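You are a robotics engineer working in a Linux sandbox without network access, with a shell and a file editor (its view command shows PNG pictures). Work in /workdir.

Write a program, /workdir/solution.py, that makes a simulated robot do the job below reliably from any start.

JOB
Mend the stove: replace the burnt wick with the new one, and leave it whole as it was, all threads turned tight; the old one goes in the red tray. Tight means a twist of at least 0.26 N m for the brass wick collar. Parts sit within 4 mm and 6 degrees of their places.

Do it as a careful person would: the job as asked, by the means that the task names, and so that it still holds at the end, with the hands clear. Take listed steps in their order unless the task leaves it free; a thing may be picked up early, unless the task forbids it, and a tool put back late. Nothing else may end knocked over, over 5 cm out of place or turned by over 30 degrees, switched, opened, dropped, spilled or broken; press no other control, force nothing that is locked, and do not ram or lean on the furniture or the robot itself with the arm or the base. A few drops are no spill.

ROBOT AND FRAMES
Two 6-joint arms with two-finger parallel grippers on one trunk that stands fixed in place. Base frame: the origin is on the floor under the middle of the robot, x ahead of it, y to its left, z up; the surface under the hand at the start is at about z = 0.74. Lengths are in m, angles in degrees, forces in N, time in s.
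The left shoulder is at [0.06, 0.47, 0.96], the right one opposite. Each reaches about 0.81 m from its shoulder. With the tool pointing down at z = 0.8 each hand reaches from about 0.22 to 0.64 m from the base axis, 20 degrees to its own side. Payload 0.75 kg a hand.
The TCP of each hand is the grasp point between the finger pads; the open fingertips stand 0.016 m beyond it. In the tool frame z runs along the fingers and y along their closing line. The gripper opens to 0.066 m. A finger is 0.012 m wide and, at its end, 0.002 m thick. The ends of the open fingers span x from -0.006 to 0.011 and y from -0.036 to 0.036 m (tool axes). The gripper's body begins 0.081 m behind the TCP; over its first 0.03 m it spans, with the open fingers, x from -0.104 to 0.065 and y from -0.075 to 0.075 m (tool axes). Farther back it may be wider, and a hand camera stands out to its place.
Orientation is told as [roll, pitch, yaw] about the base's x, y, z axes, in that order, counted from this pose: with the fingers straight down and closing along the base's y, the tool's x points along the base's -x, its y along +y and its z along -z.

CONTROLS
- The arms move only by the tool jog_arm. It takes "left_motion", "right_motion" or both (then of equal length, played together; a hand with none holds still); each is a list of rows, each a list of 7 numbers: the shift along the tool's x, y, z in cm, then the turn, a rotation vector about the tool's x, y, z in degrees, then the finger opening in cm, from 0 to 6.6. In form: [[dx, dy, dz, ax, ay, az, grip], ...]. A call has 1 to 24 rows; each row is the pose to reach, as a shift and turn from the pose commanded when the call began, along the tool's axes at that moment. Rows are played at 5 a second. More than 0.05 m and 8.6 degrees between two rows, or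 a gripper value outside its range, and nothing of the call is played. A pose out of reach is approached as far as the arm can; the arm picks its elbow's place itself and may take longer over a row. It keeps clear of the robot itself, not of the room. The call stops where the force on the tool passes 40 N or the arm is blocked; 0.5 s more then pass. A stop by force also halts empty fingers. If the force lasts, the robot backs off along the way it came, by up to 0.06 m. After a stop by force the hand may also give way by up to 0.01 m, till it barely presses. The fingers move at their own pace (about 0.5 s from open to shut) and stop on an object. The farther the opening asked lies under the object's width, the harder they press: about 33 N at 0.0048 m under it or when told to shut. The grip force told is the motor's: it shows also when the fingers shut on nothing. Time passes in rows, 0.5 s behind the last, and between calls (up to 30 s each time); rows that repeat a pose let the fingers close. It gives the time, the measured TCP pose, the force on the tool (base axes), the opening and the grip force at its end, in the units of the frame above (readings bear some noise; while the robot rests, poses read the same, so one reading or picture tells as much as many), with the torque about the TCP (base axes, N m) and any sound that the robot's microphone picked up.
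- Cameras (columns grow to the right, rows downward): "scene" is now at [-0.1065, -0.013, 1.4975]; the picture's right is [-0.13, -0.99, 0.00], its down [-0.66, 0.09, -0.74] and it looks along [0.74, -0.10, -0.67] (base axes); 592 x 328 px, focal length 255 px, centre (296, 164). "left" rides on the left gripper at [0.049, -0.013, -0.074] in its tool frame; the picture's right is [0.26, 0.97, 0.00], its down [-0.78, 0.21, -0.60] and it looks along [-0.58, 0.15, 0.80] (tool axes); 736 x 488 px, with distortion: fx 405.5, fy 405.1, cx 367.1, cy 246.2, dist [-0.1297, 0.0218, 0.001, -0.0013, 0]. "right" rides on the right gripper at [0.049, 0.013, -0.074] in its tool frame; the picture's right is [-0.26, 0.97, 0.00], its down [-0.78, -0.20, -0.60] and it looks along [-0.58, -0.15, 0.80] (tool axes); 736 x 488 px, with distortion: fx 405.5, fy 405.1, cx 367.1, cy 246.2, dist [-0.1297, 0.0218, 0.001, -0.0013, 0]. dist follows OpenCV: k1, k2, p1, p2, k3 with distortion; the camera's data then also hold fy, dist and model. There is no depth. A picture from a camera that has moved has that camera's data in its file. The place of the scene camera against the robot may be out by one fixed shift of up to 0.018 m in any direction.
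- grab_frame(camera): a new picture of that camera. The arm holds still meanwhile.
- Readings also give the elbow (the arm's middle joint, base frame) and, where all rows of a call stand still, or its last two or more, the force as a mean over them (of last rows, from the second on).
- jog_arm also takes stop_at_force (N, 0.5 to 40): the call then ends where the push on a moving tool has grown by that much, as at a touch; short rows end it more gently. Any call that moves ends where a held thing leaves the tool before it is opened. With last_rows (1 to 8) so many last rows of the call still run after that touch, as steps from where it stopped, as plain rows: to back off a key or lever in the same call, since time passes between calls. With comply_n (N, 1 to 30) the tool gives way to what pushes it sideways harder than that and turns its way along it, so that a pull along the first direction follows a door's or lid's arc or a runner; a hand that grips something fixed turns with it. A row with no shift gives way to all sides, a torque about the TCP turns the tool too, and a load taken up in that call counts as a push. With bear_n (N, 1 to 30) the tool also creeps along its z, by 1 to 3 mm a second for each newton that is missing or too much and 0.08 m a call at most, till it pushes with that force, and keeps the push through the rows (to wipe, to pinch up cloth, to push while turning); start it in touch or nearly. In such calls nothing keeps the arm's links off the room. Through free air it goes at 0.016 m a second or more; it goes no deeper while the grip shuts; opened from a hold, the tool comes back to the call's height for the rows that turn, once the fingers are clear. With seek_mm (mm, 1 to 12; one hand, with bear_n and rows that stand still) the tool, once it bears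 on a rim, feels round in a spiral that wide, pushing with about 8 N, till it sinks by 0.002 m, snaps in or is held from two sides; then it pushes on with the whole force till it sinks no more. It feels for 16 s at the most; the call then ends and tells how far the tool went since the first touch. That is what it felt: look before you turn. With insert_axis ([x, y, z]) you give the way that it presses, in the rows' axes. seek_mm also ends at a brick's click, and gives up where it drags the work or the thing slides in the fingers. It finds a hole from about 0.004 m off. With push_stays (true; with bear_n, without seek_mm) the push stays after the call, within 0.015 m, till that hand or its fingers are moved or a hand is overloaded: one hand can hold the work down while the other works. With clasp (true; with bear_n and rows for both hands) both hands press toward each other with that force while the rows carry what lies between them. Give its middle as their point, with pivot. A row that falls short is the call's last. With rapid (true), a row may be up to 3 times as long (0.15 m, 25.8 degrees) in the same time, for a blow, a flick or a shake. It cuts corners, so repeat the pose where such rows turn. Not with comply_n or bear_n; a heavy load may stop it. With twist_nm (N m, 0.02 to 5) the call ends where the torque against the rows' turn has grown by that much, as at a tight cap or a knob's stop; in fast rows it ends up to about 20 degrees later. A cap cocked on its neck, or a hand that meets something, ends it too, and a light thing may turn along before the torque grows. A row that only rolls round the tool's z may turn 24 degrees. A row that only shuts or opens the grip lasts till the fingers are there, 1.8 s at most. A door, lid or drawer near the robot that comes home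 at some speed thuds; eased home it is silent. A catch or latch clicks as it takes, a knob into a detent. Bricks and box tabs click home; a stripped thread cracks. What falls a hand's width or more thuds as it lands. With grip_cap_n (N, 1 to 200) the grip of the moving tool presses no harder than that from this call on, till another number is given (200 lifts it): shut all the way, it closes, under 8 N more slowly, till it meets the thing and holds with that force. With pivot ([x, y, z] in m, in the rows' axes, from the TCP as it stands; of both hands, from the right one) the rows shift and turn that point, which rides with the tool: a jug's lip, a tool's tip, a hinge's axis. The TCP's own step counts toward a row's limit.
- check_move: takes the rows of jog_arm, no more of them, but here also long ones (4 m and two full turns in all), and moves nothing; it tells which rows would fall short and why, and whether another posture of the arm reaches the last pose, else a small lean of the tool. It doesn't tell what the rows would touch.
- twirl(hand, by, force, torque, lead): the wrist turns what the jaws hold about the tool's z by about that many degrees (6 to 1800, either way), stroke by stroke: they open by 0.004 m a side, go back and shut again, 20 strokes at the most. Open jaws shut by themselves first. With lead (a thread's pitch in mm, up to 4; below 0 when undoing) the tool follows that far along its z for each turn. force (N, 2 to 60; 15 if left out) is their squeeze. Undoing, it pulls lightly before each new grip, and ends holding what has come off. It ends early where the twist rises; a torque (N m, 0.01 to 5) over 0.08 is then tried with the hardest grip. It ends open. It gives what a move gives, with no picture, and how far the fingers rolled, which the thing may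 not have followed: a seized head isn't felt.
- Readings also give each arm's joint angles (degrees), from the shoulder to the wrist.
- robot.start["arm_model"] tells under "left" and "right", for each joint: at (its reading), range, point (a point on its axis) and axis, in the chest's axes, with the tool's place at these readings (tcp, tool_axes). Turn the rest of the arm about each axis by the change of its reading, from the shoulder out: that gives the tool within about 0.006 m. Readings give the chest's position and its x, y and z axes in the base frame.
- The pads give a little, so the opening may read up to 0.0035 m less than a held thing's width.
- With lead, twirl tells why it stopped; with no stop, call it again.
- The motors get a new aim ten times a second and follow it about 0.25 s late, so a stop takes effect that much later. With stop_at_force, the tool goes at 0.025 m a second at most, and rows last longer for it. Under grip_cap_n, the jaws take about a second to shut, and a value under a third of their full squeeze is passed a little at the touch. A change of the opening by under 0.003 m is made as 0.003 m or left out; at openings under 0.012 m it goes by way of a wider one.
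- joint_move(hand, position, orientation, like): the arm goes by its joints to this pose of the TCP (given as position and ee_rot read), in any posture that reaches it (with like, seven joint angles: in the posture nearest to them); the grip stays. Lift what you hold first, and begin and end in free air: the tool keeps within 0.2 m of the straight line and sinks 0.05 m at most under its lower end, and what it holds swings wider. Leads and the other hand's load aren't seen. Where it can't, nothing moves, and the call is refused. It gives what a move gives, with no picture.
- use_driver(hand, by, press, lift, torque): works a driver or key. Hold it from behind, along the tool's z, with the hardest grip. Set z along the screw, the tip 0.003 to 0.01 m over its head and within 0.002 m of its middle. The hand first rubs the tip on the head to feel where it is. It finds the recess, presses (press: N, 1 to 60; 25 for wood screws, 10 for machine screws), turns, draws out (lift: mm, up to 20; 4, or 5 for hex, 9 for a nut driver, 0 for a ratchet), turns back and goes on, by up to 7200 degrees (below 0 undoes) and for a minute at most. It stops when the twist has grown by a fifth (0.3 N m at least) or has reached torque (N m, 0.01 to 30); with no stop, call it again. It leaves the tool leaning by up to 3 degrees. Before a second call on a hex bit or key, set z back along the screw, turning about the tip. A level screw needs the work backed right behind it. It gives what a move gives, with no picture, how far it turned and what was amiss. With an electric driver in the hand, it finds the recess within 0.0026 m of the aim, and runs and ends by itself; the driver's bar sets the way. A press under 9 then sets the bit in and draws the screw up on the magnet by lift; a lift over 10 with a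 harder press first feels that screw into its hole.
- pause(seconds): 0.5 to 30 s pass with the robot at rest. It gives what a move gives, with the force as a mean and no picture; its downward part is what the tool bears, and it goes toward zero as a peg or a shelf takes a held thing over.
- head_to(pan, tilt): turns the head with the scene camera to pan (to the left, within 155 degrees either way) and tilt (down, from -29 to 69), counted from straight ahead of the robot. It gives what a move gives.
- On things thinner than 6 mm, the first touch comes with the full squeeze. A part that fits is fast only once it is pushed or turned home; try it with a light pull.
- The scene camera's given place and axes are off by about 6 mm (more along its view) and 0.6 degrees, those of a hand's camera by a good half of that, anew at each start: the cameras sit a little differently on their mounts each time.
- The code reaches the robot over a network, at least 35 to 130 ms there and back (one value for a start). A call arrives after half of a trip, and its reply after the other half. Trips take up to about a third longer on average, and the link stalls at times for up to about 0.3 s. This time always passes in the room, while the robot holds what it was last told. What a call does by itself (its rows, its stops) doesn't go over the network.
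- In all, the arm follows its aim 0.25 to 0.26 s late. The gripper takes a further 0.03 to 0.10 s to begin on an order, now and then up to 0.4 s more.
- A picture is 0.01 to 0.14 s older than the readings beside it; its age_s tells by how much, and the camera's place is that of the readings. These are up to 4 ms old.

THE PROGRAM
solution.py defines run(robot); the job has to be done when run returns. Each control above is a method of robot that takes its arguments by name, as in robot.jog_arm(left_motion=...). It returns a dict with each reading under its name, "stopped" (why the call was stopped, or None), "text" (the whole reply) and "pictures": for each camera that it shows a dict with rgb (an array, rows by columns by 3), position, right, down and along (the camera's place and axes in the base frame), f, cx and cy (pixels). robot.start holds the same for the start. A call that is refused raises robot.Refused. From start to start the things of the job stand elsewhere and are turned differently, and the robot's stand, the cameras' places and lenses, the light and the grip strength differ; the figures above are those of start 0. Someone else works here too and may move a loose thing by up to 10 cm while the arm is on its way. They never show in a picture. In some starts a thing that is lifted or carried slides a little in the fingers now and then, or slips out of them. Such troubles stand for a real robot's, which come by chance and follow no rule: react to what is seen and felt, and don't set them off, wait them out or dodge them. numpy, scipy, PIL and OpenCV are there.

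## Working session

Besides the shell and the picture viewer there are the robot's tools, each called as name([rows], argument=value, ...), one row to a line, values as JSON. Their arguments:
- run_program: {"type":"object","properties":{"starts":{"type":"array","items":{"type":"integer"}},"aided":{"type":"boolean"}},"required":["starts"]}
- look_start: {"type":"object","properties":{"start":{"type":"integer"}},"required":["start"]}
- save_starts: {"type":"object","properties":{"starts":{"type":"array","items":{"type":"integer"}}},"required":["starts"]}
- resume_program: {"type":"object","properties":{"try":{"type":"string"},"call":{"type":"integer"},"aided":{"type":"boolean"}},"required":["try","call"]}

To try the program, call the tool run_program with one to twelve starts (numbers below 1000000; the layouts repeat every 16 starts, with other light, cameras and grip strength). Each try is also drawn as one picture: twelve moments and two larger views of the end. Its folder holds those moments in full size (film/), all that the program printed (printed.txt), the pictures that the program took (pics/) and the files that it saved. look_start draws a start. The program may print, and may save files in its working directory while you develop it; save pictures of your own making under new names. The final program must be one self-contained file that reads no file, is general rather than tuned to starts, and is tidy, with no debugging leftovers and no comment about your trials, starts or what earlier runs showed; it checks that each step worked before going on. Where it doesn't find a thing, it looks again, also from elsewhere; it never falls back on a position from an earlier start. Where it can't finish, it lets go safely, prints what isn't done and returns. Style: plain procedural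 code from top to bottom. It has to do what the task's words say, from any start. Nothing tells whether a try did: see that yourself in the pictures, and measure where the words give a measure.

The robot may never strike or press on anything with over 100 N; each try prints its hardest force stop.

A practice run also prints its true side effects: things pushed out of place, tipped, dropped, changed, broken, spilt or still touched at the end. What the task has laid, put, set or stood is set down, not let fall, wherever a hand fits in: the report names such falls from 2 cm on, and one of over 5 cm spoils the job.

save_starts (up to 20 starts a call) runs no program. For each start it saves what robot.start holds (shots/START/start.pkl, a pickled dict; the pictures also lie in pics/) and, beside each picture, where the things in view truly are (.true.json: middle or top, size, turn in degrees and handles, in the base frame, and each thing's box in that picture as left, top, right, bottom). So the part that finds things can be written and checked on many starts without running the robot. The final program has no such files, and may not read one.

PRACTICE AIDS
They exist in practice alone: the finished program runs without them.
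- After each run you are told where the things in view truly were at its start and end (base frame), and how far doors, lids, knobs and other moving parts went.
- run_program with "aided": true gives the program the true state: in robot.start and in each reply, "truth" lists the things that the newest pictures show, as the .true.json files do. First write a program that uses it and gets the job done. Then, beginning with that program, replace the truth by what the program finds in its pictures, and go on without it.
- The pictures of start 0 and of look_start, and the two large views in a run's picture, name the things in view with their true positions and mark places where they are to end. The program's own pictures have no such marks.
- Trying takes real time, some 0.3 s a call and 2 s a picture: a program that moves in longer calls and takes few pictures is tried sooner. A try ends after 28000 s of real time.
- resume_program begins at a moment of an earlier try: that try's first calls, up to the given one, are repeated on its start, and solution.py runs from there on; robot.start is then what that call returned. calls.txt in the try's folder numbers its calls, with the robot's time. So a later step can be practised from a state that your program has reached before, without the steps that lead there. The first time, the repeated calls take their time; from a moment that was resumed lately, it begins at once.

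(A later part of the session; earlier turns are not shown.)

```bash
cd /workdir && cat dev/cut.sh; ls runs | tail -15; bash dev/cut.sh 023_start15 'run_collar_down' 'bring(flame spreader,tank' 170 | head -150
```

```text
#!/bin/bash
# usage: cut.sh run from-pattern to-pattern
awk -v a="$2" -v b="$3" 'index($0,a){f=1} f&&b!=""&&index($0,b)&&!index($0,a){exit} f' /workdir/runs/$1/dbg.txt | sed -e 's/  */ /g' -e 's/\[ /[/g' -e 's/left,//' -e 's/,\.//g' -e 's/ real [0-9]*//' | cut -c1-${4:-190}
021_start9
022_start2
022_start3
023_start10
023_start11
023_start12
023_start13
023_start14
023_start15
023_start4
023_start5
023_start6
023_start7
023_start8
023_start9
run_collar_down(left) [call 253 t 547]
 grip_collar(160.0) [call 253 t 547]
 travel(.) -> calls 1 p=[600.4 248.5 890.5] err=[-0.1 -0.1 -4.3] 0.3deg F=[7.0, -3.1, 0.2] Tz=0.01 gap=64.1 q6=-0.4
 look 46 left call 255
 observe(.,tank) -> True sh 0.71 n 368 moved [-0.7 0.3 1.2] [-0.3 -0.1 -0. ] at [600.5 248. 741.5] tilt 0.3 yaw -89.3 truth d=[12. -4. -26.] tilt 0 yaw -90.0
 observe(.,tank) -> True sh 0.74 n 215 moved [-0.6 0.7 2.1] [-0.1 -0.1 0. ] at [600. 248.6 742.4] tilt 0.1 yaw -89.3 truth d=[12. -3. -25.] tilt 0 yaw -90.0
 observe(.,wick collar,0.002) -> True sh 0.80 n 183 moved [0.1 0. -0.1] [0.3 0.2 0. ] at [600.3 248.5 811.1] tilt 0.1 yaw -89.3 truth d=[0. -1. 2.] tilt 0 yaw -94.0
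 come_in(.) [call 255 t 550]
 move(.) -> calls 1 p=[600.2 247.9 880.2] err=[0.4 -0.9 -4.9] 0.2deg F=[7.0, -3.3, 0.9] Tz=0.0 gap=64.1 q6=-0.4
 settle(0.002) -> calls 1 p=[599. 248.9 887.6] err=[-0.8 0.1 2.4] 0.1deg F=[2.7, -1.1, -0.6] Tz=0.03 gap=64.1 q6=-0.4
 move(.) -> calls 1 p=[598.8 248.8 858.5] err=[-1. 0. 5.3] 0.1deg F=[-4.8, 2.3, 0.0] Tz=0.01 gap=64.1 q6=-0.3
 settle(0.0012) -> calls 3 p=[600.3 248.2 853.9] err=[0.5 -0.6 0.8] 0.1deg F=[3.4, -1.1, 0.6] Tz=-0.02 gap=64.1 q6=-0.3
 roll(160.3291) -> calls 1 p=[600.3 248.7 850.8] err=[0.6 -0.3 -2.3] 0.4deg F=[6.1, -2.1, -0.9] Tz=-0.06 gap=64.1 q6=159.7
 look 47 left call 263
 observe(.,tank) -> True sh 0.53 n 355 moved [0.1 -0.4 1.3] [-0.7 -0. -0.5] at [600.1 247.8 741.7] tilt 0.7 yaw -89.8 truth d=[12. -4. -26.] tilt 0 yaw -90.0
 observe(.,tank) -> True sh 0.56 n 211 moved [-0.9 1.7 0.3] [-0. 0.3 0.6] at [599.1 249.5 740.7] tilt 0.3 yaw -89.2 truth d=[11. -3. -27.] tilt 0 yaw -90.0
 observe(.,wick collar,0.002) -> True sh 0.83 n 267 moved [0. 0. 0.7] [0.4 -0.3 -0. ] at [600.3 248.8 811.1] tilt 0.5 yaw -89.8 truth d=[0. -1. 2.] tilt 0 yaw -94.0
 move(.) -> calls 1 p=[600. 249. 853.5] err=[0.4 -0.5 0.4] 0.3deg F=[-0.1, 0.4, -0.4] Tz=-0.04 gap=64.1 q6=160.0
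 settle(0.001) -> calls 0 p=[600. 249. 853.5] err=[0.4 -0.5 0.4] 0.3deg F=[-0.1, 0.4, -0.4] Tz=-0.04 gap=64.1 q6=160.0
 set_fingers(0.0,200.0) -> calls 1 p=[599.6 248.9 854. ] err=[0. -0.6 0.9] 0.2deg F=[-4.4, 2.0, 0.4] Tz=0.01 gap=46.6 q6=160.0
 collar_height() -> 6.36
 press(4.0) -> calls 1 p=[599.8 248.8 853.8] err=[0.2 -0.7 0.7] 0.2deg F=[-5.1, 2.4, -0.5] Tz=0.01 gap=46.6 q6=160.0
 roll(-320.0,{'step': 14, 'twist_nm': 0.15}) -> calls 2 p=[600.4 248.8 852. ] err=[0.8 -0.6 -1.1] 0.6deg F=[0.8, -0.6, 2.1] Tz=0.13 gap=46.6 q6=-159.4
 grip_collar(160.0) [call 268 t 577]
 let_go(left) [call 268 t 577]
 press(0.0) -> calls 1 p=[600.3 248.8 851.8] err=[-0.1 -0. -0.2] 0.1deg F=[-0.2, 0.7, 3.2] Tz=0.02 gap=46.6 q6=-159.4
 set_fingers(6.4) -> calls 1 p=[600.3 248.6 848.4] err=[-0.1 -0.2 -3.6] 0.1deg F=[6.6, -2.5, -0.7] Tz=0.01 gap=63.6 q6=-159.4
 roll(319.3767) -> calls 1 p=[601.1 247.9 850.7] err=[0.6 -1. -1.3] 0.5deg F=[6.1, -2.2, 0.5] Tz=-0.07 gap=63.6 q6=159.7
 look 48 left call 272
 observe(.,tank) -> True sh 0.66 n 436 moved [1. -0.4 0.7] [0.1 -0.2 -0.4] at [600.1 249.1 741. ] tilt 0.2 yaw -89.6 truth d=[12. -3. -26.] tilt 0 yaw -90.0
 observe(.,tank) -> True sh 0.59 n 223 moved [-1.1 0.1 0.4] [0.1 0.3 0.3] at [598.9 249.3 740.7] tilt 0.3 yaw -89.3 truth d=[11. -3. -27.] tilt 0 yaw -90.0
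 observe(.,wick collar,0.002) -> True sh 0.81 n 232 moved [0. -0. -0.] [-0.1 -0. 0. ] at [600.4 248.5 809.4] tilt 0.5 yaw -49.6 truth d=[0. -1. 2.] tilt 0 yaw -54.0
 move(.) -> calls 1 p=[600. 248.6 849.5] err=[0.6 -0.6 -1.9] 0.2deg F=[0.1, 0.7, 0.0] Tz=-0.02 gap=63.6 q6=159.8
 settle(0.001) -> calls 3 p=[599. 248.5 851.6] err=[-0.4 -0.7 0.2] 0.2deg F=[6.8, -2.5, 0.6] Tz=0.0 gap=63.6 q6=160.0
 set_fingers(0.0,200.0) -> calls 1 p=[599.2 249.8 851.4] err=[-0.2 0.6 -0. ] 0.2deg F=[2.4, -0.7, 0.8] Tz=-0.01 gap=46.3 q6=160.0
 collar_height() -> 4.67
 press(4.0) -> calls 1 p=[599.3 249.8 851.1] err=[-0.1 0.6 -0.3] 0.1deg F=[5.4, -1.9, 2.2] Tz=-0.01 gap=46.3 q6=160.0
 roll(-320.0,{'step': 14, 'twist_nm': 0.15}) -> calls 2 p=[597.7 250. 849.5] err=[-1.6 0.9 -1.9] 0.8deg F=[-7.4, 3.8, 0.5] Tz=0.13 gap=46.3 q6=-159.5
 grip_collar(160.0) [call 280 t 602]
 let_go(left) [call 280 t 602]
 press(0.0) -> calls 1 p=[597.8 249.9 849.5] err=[0.1 -0.1 -0. ] 0.0deg F=[3.2, -0.9, -0.5] Tz=0.09 gap=46.3 q6=-159.5
 set_fingers(6.4) -> calls 1 p=[597.9 249.1 849.5] err=[0.1 -0.9 0. ] 0.3deg F=[-0.2, 0.1, -0.5] Tz=-0.02 gap=64.4 q6=-159.5
 roll(319.5024) -> calls 1 p=[597.5 250.2 846.6] err=[-0.3 0.2 -3. ] 0.1deg F=[4.6, -1.7, -0.8] Tz=-0.04 gap=64.4 q6=159.9
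 look 49 left call 284
 observe(.,tank) -> True sh 0.43 n 284 moved [1.4 -0. 2.8] [-0. 0.2 -3.1] at [600.3 249.3 743.2] tilt 0.2 yaw -92.4 truth d=[13. -4. -24.] tilt 0 yaw -92.0
 observe(.,tank) -> True sh 0.52 n 199 moved [-2.3 1.3 0.6] [0. 0.3 0.5] at [597.8 250.5 741. ] tilt 0.3 yaw -91.9 truth d=[11. -2. -27.] tilt 0 yaw -92.0
 observe(.,wick collar,0.002) -> True sh 0.77 n 208 moved [-0.2 0.1 -2.3] [-0.6 -0.9 0. ] at [599.3 249.9 807.8] tilt 0.4 yaw -12.4 truth d=[0. -2. 1.] tilt 0 yaw -13.0
 move(.) -> calls 1 p=[597.3 249.1 843.5] err=[-1. -1.4 -6.3] 0.3deg F=[7.1, -3.1, -0.1] Tz=0.02 gap=64.4 q6=159.9
 settle(0.001) -> calls 4 p=[598.8 250.5 851.9] err=[0.5 0. 2.1] 0.4deg F=[5.9, -2.2, -0.7] Tz=0.02 gap=64.4 q6=159.7
 set_fingers(0.0,200.0) -> calls 1 p=[597.8 251.1 852. ] err=[-0.5 0.6 2.2] 0.1deg F=[5.9, -2.9, 2.2] Tz=0.05 gap=46.8 q6=159.7
 collar_height() -> 2.8
 press(4.0) -> calls 1 p=[597.7 251. 852. ] err=[-0.6 0.5 2.2] 0.2deg F=[5.5, -2.0, 5.1] Tz=-0.02 gap=46.8 q6=159.7
 roll(-320.0,{'step': 7, 'twist_nm': 0.15}) -> calls 3 p=[596.4 249. 850.2] err=[-1.9 -1.4 0.5] 0.3deg F=[2.4, -1.5, 3.4] Tz=0.11 gap=46.6 q6=-159.9
 grip_collar(160.0) [call 294 t 634]
 let_go(left) [call 294 t 634]
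 press(0.0) -> calls 1 p=[596.3 248.9 850.5] err=[-0.1 -0.1 0.3] 0.1deg F=[5.8, -2.9, 4.1] Tz=0.01 gap=46.6 q6=-159.9
 set_fingers(6.4) -> calls 1 p=[596.2 248.3 850.4] err=[-0.2 -0.7 0.1] 0.2deg F=[2.0, -1.2, 0.3] Tz=0.0 gap=63.6 q6=-159.9
 roll(319.8816) -> calls 1 p=[595.9 248.9 851.1] err=[-0.6 -0.2 0.9] 0.4deg F=[-6.3, 2.8, -1.6] Tz=-0.09 gap=63.6 q6=159.6
 look 50 left call 298
 observe(.,tank) -> True sh 0.36 n 225 moved [0.8 0.1 0.3] [-0.2 0. -0.6] at [598.5 250.5 740.6] tilt 0.2 yaw -92.5 truth d=[13. -2. -27.] tilt 0 yaw -94.0
 observe(.,tank) -> True sh 0.53 n 216 moved [-1.6 -0.8 0.3] [0. 0. -0.9] at [596.9 249.7 740.7] tilt 0.1 yaw -93.4 truth d=[11. -3. -27.] tilt 0 yaw -94.0
 observe(.,wick collar,0.002) -> True sh 0.79 n 184 moved [0.3 -0.1 -0. ] [-0. -0.7 -0. ] at [597.8 249. 805.6] tilt 0.5 yaw 27.2 truth d=[1. -2. 1.] tilt 0 yaw 29.0
 move(.) -> calls 1 p=[597.9 247.4 849.8] err=[1. -2.2 2.2] 0.5deg F=[4.1, -2.3, -0.2] Tz=0.05 gap=63.6 q6=160.1
 settle(0.001) -> calls 2 p=[597.6 249.7 846.7] err=[0.6 0.1 -0.8] 0.2deg F=[1.4, 0.4, 0.6] Tz=0.03 gap=63.6 q6=159.9
 set_fingers(0.0,200.0) -> calls 1 p=[597.1 249.5 846.7] err=[0.2 -0.1 -0.9] 0.1deg F=[-5.2, 2.3, -0.5] Tz=-0.03 gap=47.0 q6=159.9
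 collar_height() -> 0.89
 press(4.0) -> calls 1 p=[597.2 249.6 846.7] err=[0.3 -0.1 -0.9] 0.1deg F=[-3.4, 1.1, -0.1] Tz=-0.01 gap=47.0 q6=159.9
 # 304 jog_arm stopped: stopped in row 24 (left hand): the torque grew by the amount asked; the commanded pose is now the measured one {}
 roll(-320.0,{'step': 7, 'twist_nm': 0.15}) -> stopped in row 24 (l calls 1 p=[596.4 249.2 845.9] err=[0. 0. 0.] 0.0deg F=[-4.0, 2.5, -0.2] Tz=-0.18 gap=46.5 q6=10.4
tighten_collar(0.13) [call 304 t 656]
 grip_collar(20.0) [call 304 t 656]
 let_go(left) [call 304 t 656]
 press(0.0) -> calls 1 p=[596.4 249.4 845.9] err=[0.1 0.1 -0. ] 0.1deg F=[-3.6, 2.0, -0.3] Tz=-0.18 gap=46.5 q6=10.4
 set_fingers(6.4) -> calls 1 p=[596.8 249.3 846.3] err=[0.4 0.1 0.4] 0.4deg F=[-6.1, 2.7, -0.2] Tz=-0.06 gap=64.5 q6=10.8
 roll(9.6242) -> calls 1 p=[597.1 249.3 846.5] err=[0.7 0. 0.6] 0.2deg F=[1.1, 0.4, 0.6] Tz=-0.06 gap=64.5 q6=20.0
 look 51 left call 308
 observe(.,tank) -> True sh 0.50 n 319 moved [0.8 -0.4 0.6] [-0. -0.1 0. ] at [597.8 249.3 741. ] tilt 0.1 yaw -93.3 truth d=[12. -4. -27.] tilt 0 yaw -94.0
 observe(.,tank) -> True sh 0.47 n 187 moved [-1.1 -0.2 1.7] [-0.1 -0.1 -0.5] at [596.7 249. 742. ] tilt 0.2 yaw -93.9 truth d=[11. -4. -25.] tilt 0 yaw -94.0
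 observe(.,wick collar,0.002) -> True sh 0.86 n 199 moved [-0. -0. -0.1] [-0.1 0.1 -0. ] at [597.2 248.9 805. ] tilt 0.3 yaw -122.3 truth d=[0. -2. 1.] tilt 0 yaw -116.0
 move(.) -> calls 1 p=[596.5 249.8 845.8] err=[0.1 0.6 -1.2] 0.6deg F=[-5.0, 2.4, -0.7] Tz=-0.01 gap=64.5 q6=20.6
 settle(0.001) -> calls 4 p=[594.5 249.5 841.7] err=[-2. 0.2 -5.3] 0.4deg F=[1.5, -0.1, -1.3] Tz=0.05 gap=64.5 q6=20.1
 set_fingers(0.0,200.0) -> calls 1 p=[591.3 249.1 840.6] err=[-5.1 -0.2 -6.4] 1.1deg F=[-4.7, 2.8, 0.0] Tz=0.03 gap=54.9 q6=20.2
 set_fingers(6.4) -> calls 1 p=[592.6 249.3 842.3] err=[-3.8 0.1 -4.7] 0.9deg F=[-1.2, 1.8, -1.6] Tz=0.03 gap=63.8 q6=20.2
 move(.) -> calls 1 p=[595.4 247.9 890.1] err=[-1. -1.3 1.1] 0.1deg F=[2.0, -0.4, 0.4] Tz=0.0 gap=63.8 q6=20.2
 move(.) -> calls 1 p=[595.5 247.7 929.2] err=[0.2 -0.2 -2.9] 0.1deg F=[8.3, -3.5, 2.0] Tz=-0.01 gap=63.8 q6=20.1
 travel(.) -> calls 1 p=[596. 248.5 889.9] err=[-0.5 -0.7 0.9] 0.4deg F=[2.4, -0.7, -1.0] Tz=0.04 gap=63.8 q6=-0.4
 look 52 left call 319
 observe(.,tank) -> True sh 0.62 n 283 moved [2.8 -1. 1.7] [-0.2 0.1 0. ] at [599.5 248. 742. ] tilt 0.2 yaw -93.9 truth d=[13. -5. -25.] tilt 0 yaw -94.0
 observe(.,tank) -> True sh 0.74 n 210 moved [-0.4 0.2 1.9] [-0.3 -0.3 -0. ] at [599.2 248.1 742.3] tilt 0.4 yaw -93.9 truth d=[12. -5. -25.] tilt 0 yaw -94.0
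 observe(.,wick collar,0.002) -> True sh 0.84 n 156 moved [0. -0. -0.] [0. -0. 0.] at [599.6 248.2 805. ] tilt 0.2 yaw -122.3 truth d=[2. -3. 1.] tilt 0 yaw -116.0
 come_in(.) [call 319 t 681]
 move(.) -> calls 1 p=[597.3 248.4 882.1] err=[-1.5 -0.2 3.1] 0.1deg F=[-3.8, 1.5, -0.8] Tz=-0.02 gap=63.8 q6=-0.4
 settle(0.002) -> calls 2 p=[599.4 248.6 879. ] err=[0.7 0. -0. ] 0.3deg F=[3.2, -0.9, -0.7] Tz=0.0 gap=63.8 q6=-0.4
 move(.) -> calls 1 p=[599. 248.5 848.4] err=[0.3 -0.1 1.5] 0.3deg F=[-4.0, 1.4, 0.2] Tz=-0.02 gap=63.8 q6=-0.6
 settle(0.0012) -> calls 0 p=[599. 248.5 848.4] err=[0.3 -0.1 1.5] 0.3deg F=[-4.0, 1.4, 0.2] Tz=-0.02 gap=63.8 q6=-0.6
 roll(20.3499) -> calls 1 p=[599.5 248. 847.2] err=[0.8 -0.6 0.2] 0.5deg F=[3.0, -0.9, 0.3] Tz=-0.06 gap=63.8 q6=19.6
 look 53 left call 325
 observe(.,tank) -> True sh 0.49 n 299 moved [-0.6 0.6 1.7] [-0.2 0.3 -0.1] at [598.5 248.6 742.1] tilt 0.3 yaw -94.0 truth d=[12. -4. -25.] tilt 0 yaw -94.0
 observe(.,tank) -> True sh 0.49 n 193 moved [-0.5 -0.1 2. ] [-0.4 -0. -0.5] at [598. 248.3 742.3] tilt 0.4 yaw -94.5 truth d=[11. -5. -25.] tilt 0 yaw -94.0
 observe(.,wick collar,0.002) -> True sh 0.86 n 192 moved [-0. -0. 0.4] [0. -0.2 0. ] at [598.9 248.8 805.2] tilt 0.2 yaw -122.4 truth d=[1. -2. 2.] tilt 0 yaw -116.0
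 move(.) -> calls 1 p=[598.7 248.8 845.5] err=[0.8 -0.1 -1.7] 0.2deg F=[5.4, -1.7, -1.0] Tz=0.01 gap=63.8 q6=20.1
 settle(0.001) -> calls 3 p=[597.9 248.6 847.8] err=[-0. -0.3 0.6] 0.3deg F=[5.6, -2.1, -0.1] Tz=0.02 gap=63.8 q6=19.8
 set_fingers(0.0,200.0) -> calls 1 p=[597.4 249.1 848. ] err=[-0.5 0.1 0.8] 0.2deg F=[-2.4, 0.7, -0.2] Tz=0.0 gap=47.0 q6=19.8
 press(12.0) -> calls 1 p=[597.5 249.1 847.8] err=[-0.4 0.1 0.7] 0.3deg F=[-5.0, 2.6, 2.1] Tz=-0.01 gap=47.0 q6=19.8
 roll(-2.0) -> calls 1 p=[597.9 249. 847.7] err=[-0. 0. 0.5] 0.6deg F=[2.0, -1.9, 5.4] Tz=0.21 gap=47.0 q6=18.5
 roll(-2.0) -> calls 1 p=[597.8 249.1 847.6] err=[-0.1 0.2 0.4] 0.9deg F=[0.8, -0.2, 4.8] Tz=0.32 gap=47.0 q6=16.8
 roll(-2.0) -> calls 1 p=[597.7 248.9 847.5] err=[-0.2 0. 0.4] 1.1deg F=[0.2, -1.2, 5.6] Tz=0.4 gap=47.0 q6=15.1
 roll(-2.0) -> calls 1 p=[597.9 249.2 847.6] err=[-0.1 0.2 0.4] 1.1deg F=[0.3, -0.7, 4.9] Tz=0.44 gap=47.0 q6=13.0
 roll(-2.0) -> calls 1 p=[597.8 249.2 847.3] err=[-0.1 0.3 0.1] 1.0deg F=[2.8, -1.3, 6.2] Tz=0.39 gap=47.0 q6=10.9
 roll(-2.0) -> calls 1 p=[597.6 249.5 847. ] err=[-0.3 0.6 -0.1] 0.5deg F=[0.1, -0.1, 5.4] Tz=0.18 gap=46.8 q6=8.3
 roll(2.0) -> calls 1 p=[597.6 249.5 847.1] err=[-0.3 0.6 -0.1] 1.3deg F=[5.1, -1.7, 8.7] Tz=-0.42 gap=46.8 q6=8.7
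 grip_collar(55.0) [call 338 t 710]
 let_go(left) [call 338 t 710]
 press(0.0) -> calls 1 p=[597.6 249.4 847.1] err=[-0. -0. 0.1] 0.1deg F=[4.3, -1.5, 3.2] Tz=-0.21 gap=46.8 q6=8.8
 set_fingers(6.4) -> calls 1 p=[596.6 250. 845.1] err=[-1. 0.5 -1.9] 0.4deg F=[-5.7, 1.6, -0.1] Tz=-0.04 gap=63.8 q6=9.1
 roll(46.282) -> calls 1 p=[597.6 249.6 845.4] err=[-0.1 0. -1.7] 0.2deg F=[-0.9, 0.7, 0.7] Tz=-0.04 gap=63.8 q6=55.2
 look 54 left call 342
 observe(.,tank) -> True sh 0.43 n 267 moved [0.8 0.4 1.2] [-0.2 0.1 0.6] at [598.8 248.5 741.6] tilt 0.2 yaw -93.9 truth d=[12. -4. -26.] tilt 0 yaw -94.0
 observe(.,tank) -> True sh 0.47 n 182 moved [-0.8 -0.1 1.8] [-0.1 0.1 -0.4] at [597.9 248.4 742.2] tilt 0.2 yaw -94.3 truth d=[11. -5. -25.] tilt 0 yaw -94.0
 observe(.,wick collar,0.002) -> True sh 0.85 n 197 moved [-0.1 -0.6 1.6] [-0.3 -0.3 0. ] at [598.9 248.5 805.1] tilt 0.3 yaw -132.9 truth d=[1. -2. 2.] tilt 0 yaw -122.0
 move(.) -> calls 1 p=[598.9 249.3 845.7] err=[0.8 0.7 -1.4] 0.7deg F=[3.2, -0.8, -0.5] Tz=-0.03 gap=63.8 q6=55.7
 settle(0.001) -> calls 2 p=[598.1 248.2 846.3] err=[0.1 -0.3 -0.8] 0.1deg F=[5.6, -2.2, 0.9] Tz=0.0 gap=63.8 q6=55.1
 set_fingers(0.0,200.0) -> calls 1 p=[598. 248.5 846.2] err=[-0.1 -0.1 -0.9] 0.0deg F=[1.3, -0.7, -0.6] Tz=-0.03 gap=47.0 q6=55.1
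 press(12.0) -> calls 1 p=[598. 248.5 846. ] err=[-0.1 -0.1 -1.1] 0.0deg F=[-1.0, 1.4, 8.3] Tz=-0.04 gap=47.0 q6=55.1
 roll(-2.0) -> calls 1 p=[597.9 248.4 845.9] err=[-0.2 -0.2 -1.2] 0.6deg F=[4.1, -1.7, 11.1] Tz=0.12 gap=46.8 q6=53.6
 roll(-2.0) -> calls 1 p=[597.4 248.3 845.4] err=[-0.7 -0.3 -1.7] 0.6deg F=[2.0, -1.2, 9.9] Tz=0.16 gap=46.6 q6=51.5
 roll(-2.0) -> calls 1 p=[597.4 248.3 844.9] err=[-0.7 -0.3 -2.2] 1.0deg F=[-5.2, 2.7, 7.0] Tz=0.26 gap=46.5 q6=50.0
 roll(-2.0) -> calls 1 p=[597.5 248.2 844.5] err=[-0.5 -0.3 -2.6] 1.1deg F=[-3.6, 2.0, 5.8] Tz=0.33 gap=46.3 q6=48.1
 roll(-2.0) -> calls 1 p=[597.3 248.5 844.4] err=[-0.8 -0.1 -2.7] 1.0deg F=[-4.9, 2.4, 7.9] Tz=0.36 gap=46.3 q6=45.9
 roll(-2.0) -> calls 1 p=[597.2 248.2 843.9] err=[-0.9 -0.3 -3.2] 1.2deg F=[-2.4, -0.7, 7.9] Tz=0.46 gap=46.3 q6=44.2
 roll(-2.0) -> calls 1 p=[597.1 248.5 843.7] err=[-1. -0.1 -3.4] 1.4deg F=[-3.3, 1.5, 7.0] Tz=0.47 gap=46.3 q6=42.3
 roll(-2.0) -> calls 1 p=[597. 248.2 843.5] err=[-1.1 -0.4 -3.6] 1.3deg F=[-3.5, 0.3, 6.8] Tz=0.52 gap=46.5 q6=40.3
 roll(-2.0) -> calls 1 p=[596.5 248.3 843.3] err=[-1.6 -0.2 -3.8] 1.4deg F=[-3.9, 0.6, 6.8] Tz=0.44 gap=46.6 q6=38.3
 roll(-2.0) -> calls 1 p=[596.5 248.2 843. ] err=[-1.6 -0.3 -4.1] 1.2deg F=[2.5, -1.1, 9.8] Tz=0.48 gap=46.8 q6=36.0
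 roll(-2.0) -> calls 1 p=[595.5 248.3 842.4] err=[-2.6 -0.3 -4.7] 1.0deg F=[-5.0, 1.8, 6.9] Tz=0.22 gap=46.5 q6=33.6
 roll(2.0) -> calls 1 p=[595.2 248.2 842.5] err=[-2.9 -0.4 -4.6] 1.1deg F=[-4.3, 1.9, 8.6] Tz=-0.26 gap=46.5 q6=34.4
 grip_collar(5.0) [call 359 t 738]
 let_go(left) [call 359 t 738]
 press(0.0) -> calls 1 p=[595.3 247.9 842.6] err=[0.1 -0.2 0.1] 0.0deg F=[3.8, -1.6, 5.3] Tz=-0.1 gap=46.3 q6=34.5
 set_fingers(6.4) -> calls 1 p=[596.8 247.3 842.2] err=[1.6 -0.9 -0.3] 0.6deg F=[2.6, -1.1, -0.7] Tz=-0.01 gap=64.4 q6=34.8
 roll(-29.4346) -> calls 1 p=[596.8 247.5 842.8] err=[1.6 -0.7 0.4] 1.1deg F=[3.1, -1.8, 1.2] Tz=0.06 gap=64.4 q6=6.0
 look 55 left call 363
 observe(.,tank) -> False sh 0.33 n 192 moved [0.2 0.6 1.7] [-0. -0.3 0. ] at [597.9 248.4 742.2] tilt 0.2 yaw -94.3 truth d=[11. -5. -25.] tilt 0 yaw -94.0
 observe(.,tank) -> True sh 0.50 n 182 moved [-0.4 0.1 1.9] [-0.3 0. -0.4] at [597.5 248.3 742.2] tilt 0.3 yaw -94.6 truth d=[10. -4. -25.] tilt 0 yaw -94.0
 observe(.,wick collar,0.002) -> True sh 0.88 n 204 moved [3.5 0.5 3.6] [0.1 -0.8 0. ] at [598.5 248.7 805. ] tilt 0.2 yaw -153.5 truth d=[1. -2. 1.] tilt 0 yaw -124.0
 move(.) -> calls 1 p=[597.4 248.5 843.4] err=[-0.1 -0.4 -3.6] 0.7deg F=[3.7, -1.8, -0.9] Tz=0.03 gap=64.4 q6=5.8
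 settle(0.001) -> calls 3 p=[597. 249.2 846.8] err=[-0.5 0.2 -0.1] 0.1deg F=[1.5, -0.6, 0.1] Tz=0.02 gap=64.4 q6=5.0
 set_fingers(0.0,200.0) -> calls 1 p=[597.3 249.6 846.9] err=[-0.2 0.6 -0. ] 0.1deg F=[1.3, -0.3, 0.2] Tz=0.01 gap=46.8 q6=5.0
 press(12.0) -> calls 1 p=[597.6 249.5 846.7] err=[0.1 0.6 -0.3] 0.1deg F=[2.4, -0.2, 9.0] Tz=-0.02 gap=46.8 q6=5.0
 roll(-2.0) -> calls 1 p=[597.4 249.8 845.8] err=[-0.1 0.9 -1.2] 0.5deg F=[5.0, -3.5, 9.7] Tz=0.16 gap=46.5 q6=3.4
```

```bash
cd /workdir && cat dev/t54.py | head -30; for s in 4 5 6 7 8 9 10 11 13 14 15; do echo "== $s $(grep -o 'tighten_collar([0-9.]*' runs/023_start$s/dbg.txt)"; bash dev/cut.sh 023_start$s 'tighten_collar' 'bring(flame spreader,tank' 250 | awk '/grip_collar/{printf "\n  grip:"} /roll\(-2.0\)/{for(i=1;i<=NF;i++) if($i ~ /^Tz=/) printf " %s", substr($i,4)} /roll\(2.0\)/{for(i=1;i<=NF;i++) if($i ~ /^Tz=/) printf " | back %s", substr($i,4)} /observe\(.,tank/{t=$NF} /observe\(.,wick collar/{printf " [col %s tank %s]", $NF, t}'; echo; done
```

```text
import pickle,sys,glob,re
for run in sys.argv[1:]:
    L=open(f'/workdir/runs/{run}/dbg.txt').read().split('\n')
    out=[]
    for i,l in enumerate(L):
        if 'collar_is_free(left) [' in l:
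            blk=[]
            for m in L[i+1:i+9]:
                blk.append(m)
                if 'collar_is_free' in m: break
            err=re.search(r'err=\[(.*?)\].*F=\[(.*?)\]',blk[0]);n=[re.search(r'look (\d+)',m) for m in blk];n=[int(x.group(1)) for x in n if x]
            t=''
            if n:
                d=pickle.load(open(f'/workdir/runs/{run}/v/{n[0]:03d}.pkl','rb'))['truth'];t=[(k[-6:],x['centre'][2]) for k,x in d.items() if 'collar' in k or 'tank' in k]
            h=[m.split('->')[1] for m in blk if 'collar_height' in m]
            print(run,'errz',err and err.group(1).split()[-1],'Fz',err and err.group(2).split()[-1],t,h,blk[-1].split('->')[-1][:30])
    print('   heights',[l.split('->')[1].strip() for l in L if 'collar_height' in l])
== 4 tighten_collar(

  grip: [col -98.0 tank -95.0] 0.34 0.38 0.39 0.44 0.44 0.55 0.52 | back -0.02 [col -108.0 tank -95.0]
== 5 tighten_collar(

  grip: [col -117.0 tank -94.0] 0.31 0.35 0.44 0.59 0.47 | back -0.22 [col -123.0 tank -94.0]
== 6 tighten_collar(

  grip: [col -164.0 tank -95.0] 0.17 0.2 0.34 0.33 0.43 0.52 0.52 | back -0.21 [col -168.0 tank -95.0]
== 7 

== 8 tighten_collar(

  grip: [col -151.0 tank -91.0] 0.18 0.25 0.35 0.36 0.42 0.52 0.6 | back -0.11 [col -159.0 tank -91.0]
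== 9 tighten_collar(

  grip: [col -105.0 tank -92.0] 0.3 0.37 0.4 0.34 0.3 0.26 | back -0.31
  grip: [col -109.0 tank -92.0] 0.23 0.16 0.13 0.31 0.43 0.49 0.59 0.65 | back -0.19 [col -113.0 tank -92.0]
== 10 tighten_collar(

  grip: [col -108.0 tank -91.0] 0.19 0.2 0.24 0.27 0.32 0.39 0.48 0.46 0.49 0.57 0.58 | back -0.06 [col -117.0 tank -91.0]
== 11 tighten_collar(

  grip: [col -126.0 tank -97.0] 0.22 0.27 0.34 0.42 0.16 | back -0.23
  grip: [col -132.0 tank -97.0] 0.3 0.07 | back -0.3
  grip: [col -132.0 tank -97.0] 0.17 0.22 0.33 0.38 0.42 0.47 0.49 | back -0.2 [col -134.0 tank -97.0]
== 13 tighten_collar(

  grip: [col -98.0 tank -91.0] 0.27 0.33 0.42 0.48 0.53 0.51 | back -0.09 [col -105.0 tank -91.0]
== 14 tighten_collar(

  grip: [col -113.0 tank -92.0] 0.31 0.4 0.44 0.34 0.11 | back -0.43
  grip: [col -116.0 tank -92.0] 0.38 0.43 0.51 0.58 | back -0.25 [col -119.0 tank -92.0]
== 15 tighten_collar(

  grip: [col -116.0 tank -94.0] [col -116.0 tank -94.0] [col -116.0 tank -94.0] 0.21 0.32 0.4 0.44 0.39 0.18 | back -0.42
  grip: [col -122.0 tank -94.0] 0.12 0.16 0.26 0.33 0.36 0.46 0.47 0.52 0.44 0.48 0.22 | back -0.26
  grip: [col -124.0 tank -94.0] 0.16 0.32 0.38 0.43 0.44 0.47 0.43 0.16 | back -0.32
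  grip: [col -125.0 tank -94.0] 0.55 0.52 | back -0.17 [col -125.0 tank -94.0]
```

```bash
cd /workdir && ls runs/023_start15; cat runs/023_start15/printed.txt; ls runs/ | head -5; ls *.txt *.md 2>/dev/null
```

```text
calls.txt
dbg.txt
film
film.png
pics
printed.txt
s
solution.py
v
Trying again: the chimney slipped out of the fingers.
Trying again: the fingers did not close on the wick collar as they should.
The stove is mended.
002_start4
003_start0
004_start4
005_start1
005_start2
```

```bash
cd /workdir && cat dev/t32.py; python3 - <<'E'
import pickle,glob
import sys,types
for r in ['023_start11','023_start15']:
    fs=sorted(glob.glob(f'runs/{r}/v/*.pkl'))
    for f in (fs[0],fs[-1]):
        d=pickle.load(open(f,'rb'))
        print(f)
        for k,x in d['truth'].items(): print('  ',k,{a:b for a,b in x.items() if a not in('name','box')})
E
```

```text
exec(open('/workdir/dev/lib.py').read())
for run in sys.argv[1:]:
    fs=sorted(glob.glob(f'/workdir/runs/{run}/v/*.pkl'));T={}
    for f in fs[-12:]:
        for k,x in pickle.load(open(f,'rb'))['truth'].items():
            if 'centre' in x and 'goal' not in k: T[k]=x
    g=lambda n: next((x for k,x in T.items() if n in k),None)
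    tank=g('tank');a=np.radians(tank['yaw']+90);ax=np.array(tank['centre'][:2])+np.array([np.cos(a)*0.0118+np.sin(a)*0.001,np.sin(a)*0.0118-np.cos(a)*0.001])
    print(run,'tank',(ax*1000).round(1),tank['yaw'],' '.join(f"{n}:{((np.array(g(n)['centre'][:2])-ax)*1000).round(0)}{'' if n not in('chimney','pan rest') else round((g(n)['yaw']-tank['yaw']+45)%90-45)}" for n in('new wick','spreader','cone','chimney','top plate','pan rest') if g(n)))
runs/023_start11/v/001.pkl
   new wick {'centre': [0.413, -0.036, 0.763], 'size': [0.047, 0.047, 0.046], 'yaw': -50.0, 'tilt': 0, 'foot_top_z': [0.74, 0.786]}
   flame spreader {'centre': [0.55, 0.2, 0.86], 'size': [0.045, 0.045, 0.04], 'yaw': -90.0, 'tilt': 0, 'foot_top_z': [0.84, 0.88]}
   burner cone {'centre': [0.55, 0.2, 0.844], 'size': [0.08, 0.08, 0.083], 'yaw': -90.0, 'tilt': 0, 'foot_top_z': [0.803, 0.886]}
   stove chimney {'centre': [0.55, 0.2, 0.85], 'size': [0.204, 0.138, 0.108], 'yaw': -90.0, 'tilt': 0, 'foot_top_z': [0.796, 0.904], 'handles': [[0.55, 0.289, 0.857], [0.55, 0.111, 0.857]]}
   stove top plate {'centre': [0.55, 0.2, 0.902], 'size': [0.164, 0.164, 0.02], 'yaw': -90.0, 'tilt': 0, 'foot_top_z': [0.892, 0.912]}
   iron pan rest {'centre': [0.55, 0.2, 0.913], 'size': [0.149, 0.149, 0.028], 'yaw': -90.0, 'tilt': 0, 'foot_top_z': [0.899, 0.927]}
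   stove scrap {'top': [0.583, -0.153, 0.744], 'size': [0.104, 0.104], 'yaw': -79.0}
runs/023_start11/v/079.pkl
   new wick {'centre': [0.542, 0.196, 0.838], 'size': [0.047, 0.047, 0.046], 'yaw': -26.0, 'tilt': 0, 'foot_top_z': [0.815, 0.861]}
   flame spreader {'centre': [0.544, 0.196, 0.86], 'size': [0.045, 0.045, 0.04], 'yaw': -94.0, 'tilt': 0, 'foot_top_z': [0.84, 0.88]}
   burner cone {'centre': [0.545, 0.196, 0.844], 'size': [0.08, 0.08, 0.083], 'yaw': -91.0, 'tilt': 0, 'foot_top_z': [0.803, 0.886]}
   stove chimney {'centre': [0.544, 0.195, 0.85], 'size': [0.204, 0.138, 0.108], 'yaw': -95.0, 'tilt': 0, 'foot_top_z': [0.796, 0.904], 'handles': [[0.552, 0.284, 0.857], [0.536, 0.106, 0.857]]}
   stove top plate {'centre': [0.544, 0.195, 0.902], 'size': [0.164, 0.164, 0.02], 'yaw': -95.0, 'tilt': 0, 'foot_top_z': [0.892, 0.912]}
   iron pan rest {'centre': [0.545, 0.196, 0.913], 'size': [0.149, 0.149, 0.028], 'yaw': -96.0, 'tilt': 0, 'foot_top_z': [0.899, 0.927]}
   burnt wick {'centre': [0.582, -0.154, 0.767], 'size': [0.047, 0.047, 0.046], 'yaw': -149.0, 'tilt': 0, 'foot_top_z': [0.744, 0.79]}
   stove scrap {'top': [0.583, -0.153, 0.744], 'size': [0.104, 0.104], 'yaw': -79.0}
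   paraffin stove tank {'centre': [0.531, 0.198, 0.799], 'size': [0.174, 0.195, 0.118], 'yaw': -97.0, 'tilt': 0, 'foot_top_z': [0.74, 0.858]}
   paraffin stove leaflet {'centre': [0.861, 0.275, 0.873], 'size': [0.42, 0.193, 0.265], 'yaw': -92.0, 'tilt': 0, 'foot_top_z': [0.74, 1.005]}
   red tray {'centre': [0.583, -0.153, 0.755], 'size': [0.11, 0.11, 0.03], 'yaw': -79.0, 'tilt': 0, 'foot_top_z': [0.74, 0.77]}
runs/023_start15/v/001.pkl
   new wick {'centre': [0.612, 0.061, 0.763], 'size': [0.047, 0.047, 0.046], 'yaw': -50.0, 'tilt': 0, 'foot_top_z': [0.74, 0.786]}
   flame spreader {'centre': [0.6, 0.25, 0.86], 'size': [0.045, 0.045, 0.04], 'yaw': -90.0, 'tilt': 0, 'foot_top_z': [0.84, 0.88]}
   burner cone {'centre': [0.6, 0.25, 0.844], 'size': [0.08, 0.08, 0.083], 'yaw': -90.0, 'tilt': 0, 'foot_top_z': [0.803, 0.886]}
   stove chimney {'centre': [0.6, 0.25, 0.85], 'size': [0.204, 0.138, 0.108], 'yaw': -90.0, 'tilt': 0, 'foot_top_z': [0.796, 0.904], 'handles': [[0.6, 0.339, 0.857], [0.6, 0.161, 0.857]]}
   stove top plate {'centre': [0.6, 0.25, 0.902], 'size': [0.164, 0.164, 0.02], 'yaw': -90.0, 'tilt': 0, 'foot_top_z': [0.892, 0.912]}
   iron pan rest {'centre': [0.6, 0.25, 0.913], 'size': [0.149, 0.149, 0.028], 'yaw': -90.0, 'tilt': 0, 'foot_top_z': [0.899, 0.927]}
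   stove scrap {'top': [0.388, 0.103, 0.744], 'size': [0.104, 0.104], 'yaw': 79.0}
   paraffin stove tank {'centre': [0.589, 0.251, 0.799], 'size': [0.174, 0.195, 0.118], 'yaw': -90.0, 'tilt': 0, 'foot_top_z': [0.74, 0.858]}
runs/023_start15/v/073.pkl
   new wick {'centre': [0.598, 0.251, 0.838], 'size': [0.047, 0.047, 0.046], 'yaw': -54.0, 'tilt': 0, 'foot_top_z': [0.815, 0.861]}
   flame spreader {'centre': [0.599, 0.25, 0.86], 'size': [0.045, 0.045, 0.04], 'yaw': -93.0, 'tilt': 0, 'foot_top_z': [0.84, 0.88]}
   burner cone {'centre': [0.6, 0.251, 0.844], 'size': [0.08, 0.08, 0.083], 'yaw': -96.0, 'tilt': 0, 'foot_top_z': [0.803, 0.886]}
   stove chimney {'centre': [0.6, 0.25, 0.85], 'size': [0.204, 0.138, 0.108], 'yaw': -95.0, 'tilt': 0, 'foot_top_z': [0.796, 0.904], 'handles': [[0.607, 0.339, 0.857], [0.593, 0.161, 0.857]]}
   stove top plate {'centre': [0.601, 0.25, 0.902], 'size': [0.164, 0.164, 0.02], 'yaw': -96.0, 'tilt': 0, 'foot_top_z': [0.892, 0.912]}
   iron pan rest {'centre': [0.602, 0.25, 0.913], 'size': [0.149, 0.149, 0.028], 'yaw': -94.0, 'tilt': 0, 'foot_top_z': [0.899, 0.927]}
   stove scrap {'top': [0.39, 0.1, 0.744], 'size': [0.104, 0.104], 'yaw': 79.0}
   paraffin stove tank {'centre': [0.587, 0.253, 0.799], 'size': [0.174, 0.195, 0.118], 'yaw': -94.0, 'tilt': 0, 'foot_top_z': [0.74, 0.858]}
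   red tray {'centre': [0.39, 0.1, 0.755], 'size': [0.11, 0.11, 0.03], 'yaw': 79.0, 'tilt': 0, 'foot_top_z': [0.74, 0.77]}
   paraffin stove leaflet {'centre': [0.911, 0.358, 0.873], 'size': [0.42, 0.193, 0.265], 'yaw': -91.0, 'tilt': 0, 'foot_top_z': [0.74, 1.005]}
```

```bash
cd /workdir && cat runs/023_start12/printed.txt | head -8; bash dev/cut.sh 023_start12 'unscrew_collar' 'zzzz' 200 | grep -v -e 'settle' -e 'press(' | sed -n 18,100p
```

```text
Trying again: the wick collar slipped out of the fingers.
Trying again: the left arm was stopped on its way.
Trying again: the left arm was stopped on its way.
Trying again: the left arm was stopped on its way.
Trying again: the left arm was stopped on its way.
Trying again: the left arm was stopped on its way.
Trying again: the left arm was stopped on its way.
Trying again: the left arm was stopped on its way.
 collar_height() -> -0.22
 roll(18.0,{'step': 3}) -> calls 1 p=[549.9 152.8 846.7] err=[-0. 0.3 -0.1] 0.5deg F=[-0.7, 0.2, 6.4] Tz=-0.12 gap=46.2 q6=-142.4
 roll(301.9302,{'step': 15}) -> calls 1 p=[548.8 154.5 848.2] err=[-1.2 1.8 1.4] 0.6deg F=[0.8, 1.5, 4.8] Tz=-0.11 gap=46.2 q6=159.4
 grip_collar(-160.0) [call 129 t 278]
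 let_go(left) [call 129 t 278]
 set_fingers(6.4) -> calls 1 p=[549.5 154.1 847.8] err=[0.7 -0.3 -0.4] 0.2deg F=[2.8, -1.9, -0.2] Tz=-0.01 gap=64.3 q6=159.4
 roll(-319.4183) -> calls 1 p=[547.8 155.4 844.2] err=[-1. 1. -4.1] 0.4deg F=[-0.6, 0.9, -0.7] Tz=0.06 gap=64.3 q6=-159.7
 look 26 left call 133
 observe(.,tank) -> True sh 0.38 n 191 moved [-0.2 -1. 0.8] [0.1 -0.2 -1. ] at [549.9 152.4 741.3] tilt 0.2 yaw -90.1 truth d=[13. 0. -26.] tilt 0 yaw -88.0
 observe(.,tank) -> True sh 0.39 n 104 moved [0.5 1.3 2.1] [-0.4 0.1 1.1] at [550.4 153.5 742.6] tilt 0.4 yaw -89.1 truth d=[13. 2. -25.] tilt 0 yaw -88.0
 observe(.,wick collar,0.002) -> True sh 0.68 n 147 moved [0.2 -0.1 0.1] [-0.1 -0.4 0. ] at [548.8 153.8 806.6] tilt 0.6 yaw -130.6 truth d=[-0. 2. 1.] tilt 0 yaw -130.0
 move(.) -> calls 1 p=[550.6 153.9 846.6] err=[0.1 -0.4 -2. ] 0.1deg F=[5.1, -2.7, -0.8] Tz=0.01 gap=64.3 q6=-160.0
 set_fingers(0.0,200.0) -> calls 1 p=[551.3 154. 852.5] err=[0.8 -0.3 3.8] 0.3deg F=[-0.9, 1.4, 1.1] Tz=-0.02 gap=46.2 q6=-159.9
 collar_height() -> 0.01
 roll(320.0203,{'step': 15}) -> calls 1 p=[550.5 152.8 853.7] err=[-0. -1.5 5. ] 0.7deg F=[-3.5, 1.4, 2.1] Tz=-0.09 gap=46.2 q6=159.5
 grip_collar(-160.0) [call 140 t 302]
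 let_go(left) [call 140 t 302]
 set_fingers(6.4) -> calls 1 p=[550.9 152.4 853.6] err=[0.4 -0.4 -0.1] 0.2deg F=[-0.1, 0.8, 0.2] Tz=0.01 gap=64.3 q6=159.6
 roll(-319.5033) -> calls 1 p=[550.5 152.7 852.7] err=[0. -0. -1.] 0.3deg F=[-0.6, 1.1, 0.9] Tz=0.04 gap=64.3 q6=-159.7
 look 27 left call 144
 observe(.,tank) -> True sh 0.51 n 275 moved [-0.4 0.3 2.5] [-0.6 -0.6 1.2] at [550.3 153.5 743. ] tilt 0.8 yaw -87.8 truth d=[13. 2. -24.] tilt 0 yaw -88.0
 observe(.,tank) -> True sh 0.50 n 137 moved [0.2 0.1 2.4] [-0.4 0.5 0.4] at [550.2 153.4 742.8] tilt 0.6 yaw -87.4 truth d=[13. 2. -25.] tilt 0 yaw -88.0
 observe(.,wick collar,0.002) -> True sh 0.76 n 175 moved [0.1 0.1 0.1] [0.5 -0.4 0. ] at [549.2 153.6 808.3] tilt 0.7 yaw -169.9 truth d=[-0. 2. 1.] tilt 0 yaw -172.0
 move(.) -> calls 1 p=[549.9 154.2 841.1] err=[-1.2 0.1 -9.2] 0.3deg F=[9.7, -5.7, -1.1] Tz=0.05 gap=64.3 q6=-159.9
 set_fingers(0.0,200.0) -> calls 1 p=[553. 154.1 852.8] err=[1.9 -0. 2.5] 0.5deg F=[7.9, -4.6, 4.5] Tz=0.04 gap=46.4 q6=-160.0
 collar_height() -> 1.46
 roll(320.0126,{'step': 15}) -> calls 1 p=[553. 152.5 854.5] err=[1.9 -1.6 4.2] 1.0deg F=[-1.9, 1.3, -0.4] Tz=-0.1 gap=46.4 q6=159.5
 grip_collar(-160.0) [call 151 t 326]
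 let_go(left) [call 151 t 326]
 set_fingers(6.4) -> calls 1 p=[553.1 152.5 854.2] err=[0.1 -0. -0.3] 0.0deg F=[-2.6, 1.8, -0.9] Tz=0.04 gap=64.4 q6=159.5
 roll(-319.513) -> calls 1 p=[552.2 153.3 851.8] err=[-0.8 0.8 -2.7] 0.4deg F=[-2.3, 0.8, -0.3] Tz=0.04 gap=64.4 q6=-159.7
 look 28 left call 155
 observe(.,tank) -> True sh 0.49 n 274 moved [-0.1 0.9 2.6] [-0.4 -0.2 -0.8] at [550.3 154.1 743.1] tilt 0.5 yaw -88.2 truth d=[11. 1. -24.] tilt 0 yaw -89.0
 observe(.,tank) -> True sh 0.59 n 156 moved [1.8 0.1 2.8] [-0.4 0.3 -0.3] at [551.8 154. 743.3] tilt 0.5 yaw -88.5 truth d=[13. 1. -24.] tilt 0 yaw -89.0
 observe(.,wick collar,0.002) -> True sh 0.77 n 207 moved [-0. -0. 0.] [-0.2 -0. -0. ] at [550.8 154.3 810.3] tilt 0.7 yaw -211.2 truth d=[1. 2. 2.] tilt 0 yaw 146.0
 move(.) -> calls 1 p=[552.5 153.5 849.9] err=[0. -1.2 -2.5] 0.3deg F=[5.9, -4.1, 0.9] Tz=0.07 gap=64.4 q6=-160.1
 set_fingers(0.0,200.0) -> calls 1 p=[552.2 154.9 850.5] err=[-0.3 0.2 -1.8] 0.2deg F=[-3.6, 2.1, -0.1] Tz=-0.01 gap=46.9 q6=-160.1
 collar_height() -> 3.05
 roll(320.063,{'step': 15}) -> calls 1 p=[552.2 153.4 851.1] err=[-0.3 -1.4 -1.3] 0.4deg F=[8.0, -5.1, 3.4] Tz=-0.03 gap=46.7 q6=159.7
 grip_collar(-160.0) [call 162 t 350]
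 let_go(left) [call 162 t 350]
 set_fingers(6.4) -> calls 1 p=[552. 153.4 851.4] err=[-0.2 -0. 0.3] 0.0deg F=[-1.0, 0.9, -0.8] Tz=-0.01 gap=63.8 q6=159.8
 roll(-319.7081) -> calls 1 p=[551.6 153.9 851.9] err=[-0.6 0.6 0.8] 0.6deg F=[-7.6, 4.9, -0.8] Tz=0.08 gap=63.8 q6=-159.4
 look 29 left call 166
 observe(.,tank) -> True sh 0.50 n 271 moved [-0.9 0.7 2.7] [-0.9 -0.4 -0.2] at [551.1 154.2 743.2] tilt 0.9 yaw -88.7 truth d=[12. 2. -24.] tilt 0 yaw -90.0
 observe(.,tank) -> True sh 0.59 n 153 moved [0.3 -0. 2.7] [-0.4 0.2 0.1] at [551.3 154. 743.1] tilt 0.5 yaw -88.7 truth d=[12. 1. -24.] tilt 0 yaw -90.0
 observe(.,wick collar,0.002) -> True sh 0.78 n 217 moved [0.1 0.1 0.1] [0.5 -0.2 -0. ] at [550.6 154. 810.9] tilt 0.6 yaw -251.7 truth d=[0. 2. 1.] tilt 0 yaw 104.0
 move(.) -> calls 1 p=[551. 155.5 850.4] err=[-0.7 0.8 -2.5] 0.5deg F=[0.2, 0.1, -0.4] Tz=-0.03 gap=63.8 q6=-160.0
 set_fingers(0.0,200.0) -> calls 1 p=[552.4 154.6 856.5] err=[0.6 -0.1 3.6] 0.3deg F=[-0.7, -0.5, -0.2] Tz=-0.02 gap=46.9 q6=-160.1
 collar_height() -> 3.74
 roll(320.0475,{'step': 15}) -> calls 1 p=[551.5 153.7 854.5] err=[-0.3 -1.1 1.7] 0.7deg F=[-5.8, 4.2, 0.6] Tz=-0.07 gap=46.9 q6=159.5
 collar_is_free(left) [call 170 t 368]
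 move(.,{'step': 0.004}) -> calls 1 p=[550.1 154.6 861.9] err=[-1.4 0.9 -8.6] 0.6deg F=[-1.2, 0.9, -2.6] Tz=0.02 gap=46.9 q6=159.5
 look 30 left call 172
 observe(.,tank) -> True sh 0.42 n 97 moved [-0.3 -0.5 0.4] [0.3 0.2 -0. ] at [550.8 153.7 743.6] tilt 0.4 yaw -88.7 truth d=[12. 1. -24.] tilt 0 yaw -90.0
 collar_height() -> 8.69
 move(.,{'step': 0.004}) -> calls 1 p=[551.4 153.7 854.9] err=[-0.1 0. 0.4] 0.1deg F=[5.6, -2.9, 4.1] Tz=-0.02 gap=46.9 q6=159.5
 collar_is_free(left) -> False
 grip_collar(-160.0) [call 173 t 374]
 let_go(left) [call 173 t 374]
 set_fingers(6.4) -> calls 1 p=[551.4 153.7 854.8] err=[-0.1 -0. -0.1] 0.0deg F=[-1.4, 1.2, 0.3] Tz=0.01 gap=63.9 q6=159.5
 roll(-319.4635) -> calls 1 p=[552.4 153.9 853. ] err=[1. 0.3 -2. ] 0.7deg F=[6.0, -3.7, 0.8] Tz=0.04 gap=63.9 q6=-159.4
 look 31 left call 177
 observe(.,tank) -> False sh 0.32 n 178 moved [-0.7 1. 1.7] [0.3 0.2 0.2] at [550.8 153.7 743.6] tilt 0.4 yaw -88.7 truth d=[12. 1. -24.] tilt 0 yaw -90.0
 observe(.,tank) -> True sh 0.51 n 144 moved [0.5 0.6 2.8] [-0.2 0.2 -0. ] at [551.2 154.1 743.3] tilt 0.3 yaw -88.7 truth d=[12. 1. -24.] tilt 0 yaw -90.0
 observe(.,wick collar,0.002) -> True sh 0.79 n 223 moved [-0.9 0.4 1.7] [-0.1 -0.5 0. ] at [550.4 154.4 810.9] tilt 0.6 yaw 67.7 truth d=[0. 3. 1.] tilt 0 yaw 64.0
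 move(.) -> calls 1 p=[552.1 153.9 852.5] err=[0.6 -0.7 -0.4] 0.4deg F=[5.7, -4.1, 1.9] Tz=0.01 gap=63.9 q6=-159.8
 set_fingers(0.0,200.0) -> calls 1 p=[552.4 154.6 852.8] err=[0.8 -0. -0.1] 0.2deg F=[3.8, -2.0, 0.3] Tz=-0.02 gap=46.6 q6=-160.1
 collar_height() -> 3.62
 # 184 jog_arm stopped: stopped in row 8 (left hand): the held thing left the tool; the commanded pose is now the measured one {}
 roll(320.0027,{'step': 15}) -> stopped in row 8 (le calls 1 p=[561.7 174.9 857.2] err=[0. 0. 0.] 0.0deg F=[-1.3, 3.4, 1.8] Tz=0.0 gap=0.0 q6=-56.0
 collar_is_free(left) [call 184 t 395]
 !! move(.,{'step': 0.004}) the wick collar slipped out of the fingers
bring(wick collar) [call 185 t 397]
 find(wick collar) [call 185 t 397]
 inspect(wick collar,0.16,0.32) [call 185 t 397]
 travel(.) -> calls 1 p=[415.7 205.7 1036. ] err=[-2.7 -4.4 -0.8] 0.9deg F=[1.3, -0.4, 0.6] Tz=-0.05 gap=66.0 q6=0.2
 look 32 left call 187
 search(.,wick collar,0.16) -> ['sh 0.90 li 0.52 n 76 [543. 147. 810.] tilt 1 yaw -1', 'sh 0.58 li 0.45 n 57 [546. 146. 819.] tilt 15 yaw 154', 'sh 0.49 li 0.45 n 38 [546. 151. 856.] tilt 168 yaw 25']
 travel(.) -> calls 1 p=[500.2 243.4 969.1] err=[-2.4 -5.6 -1.7] 0.6deg F=[2.0, -1.1, 0.4] Tz=0.04 gap=66.0 q6=-61.4
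 look 33 left call 189
 look_again(wick collar) -> ['sh 0.90 first 0.90 n 84 [543. 148. 836.] tilt 0', 'sh 0.41 first 0.58 n 42 [544. 149. 839.] tilt 14', 'sh 0.45 first 0.49 n 45 [542. 148. 831.] tilt 167', 'truth d=[1. 3.
 note_found(wick collar) -> fallen True on None truth d=[1. 4. 1.] tilt 0 yaw 48.0
```

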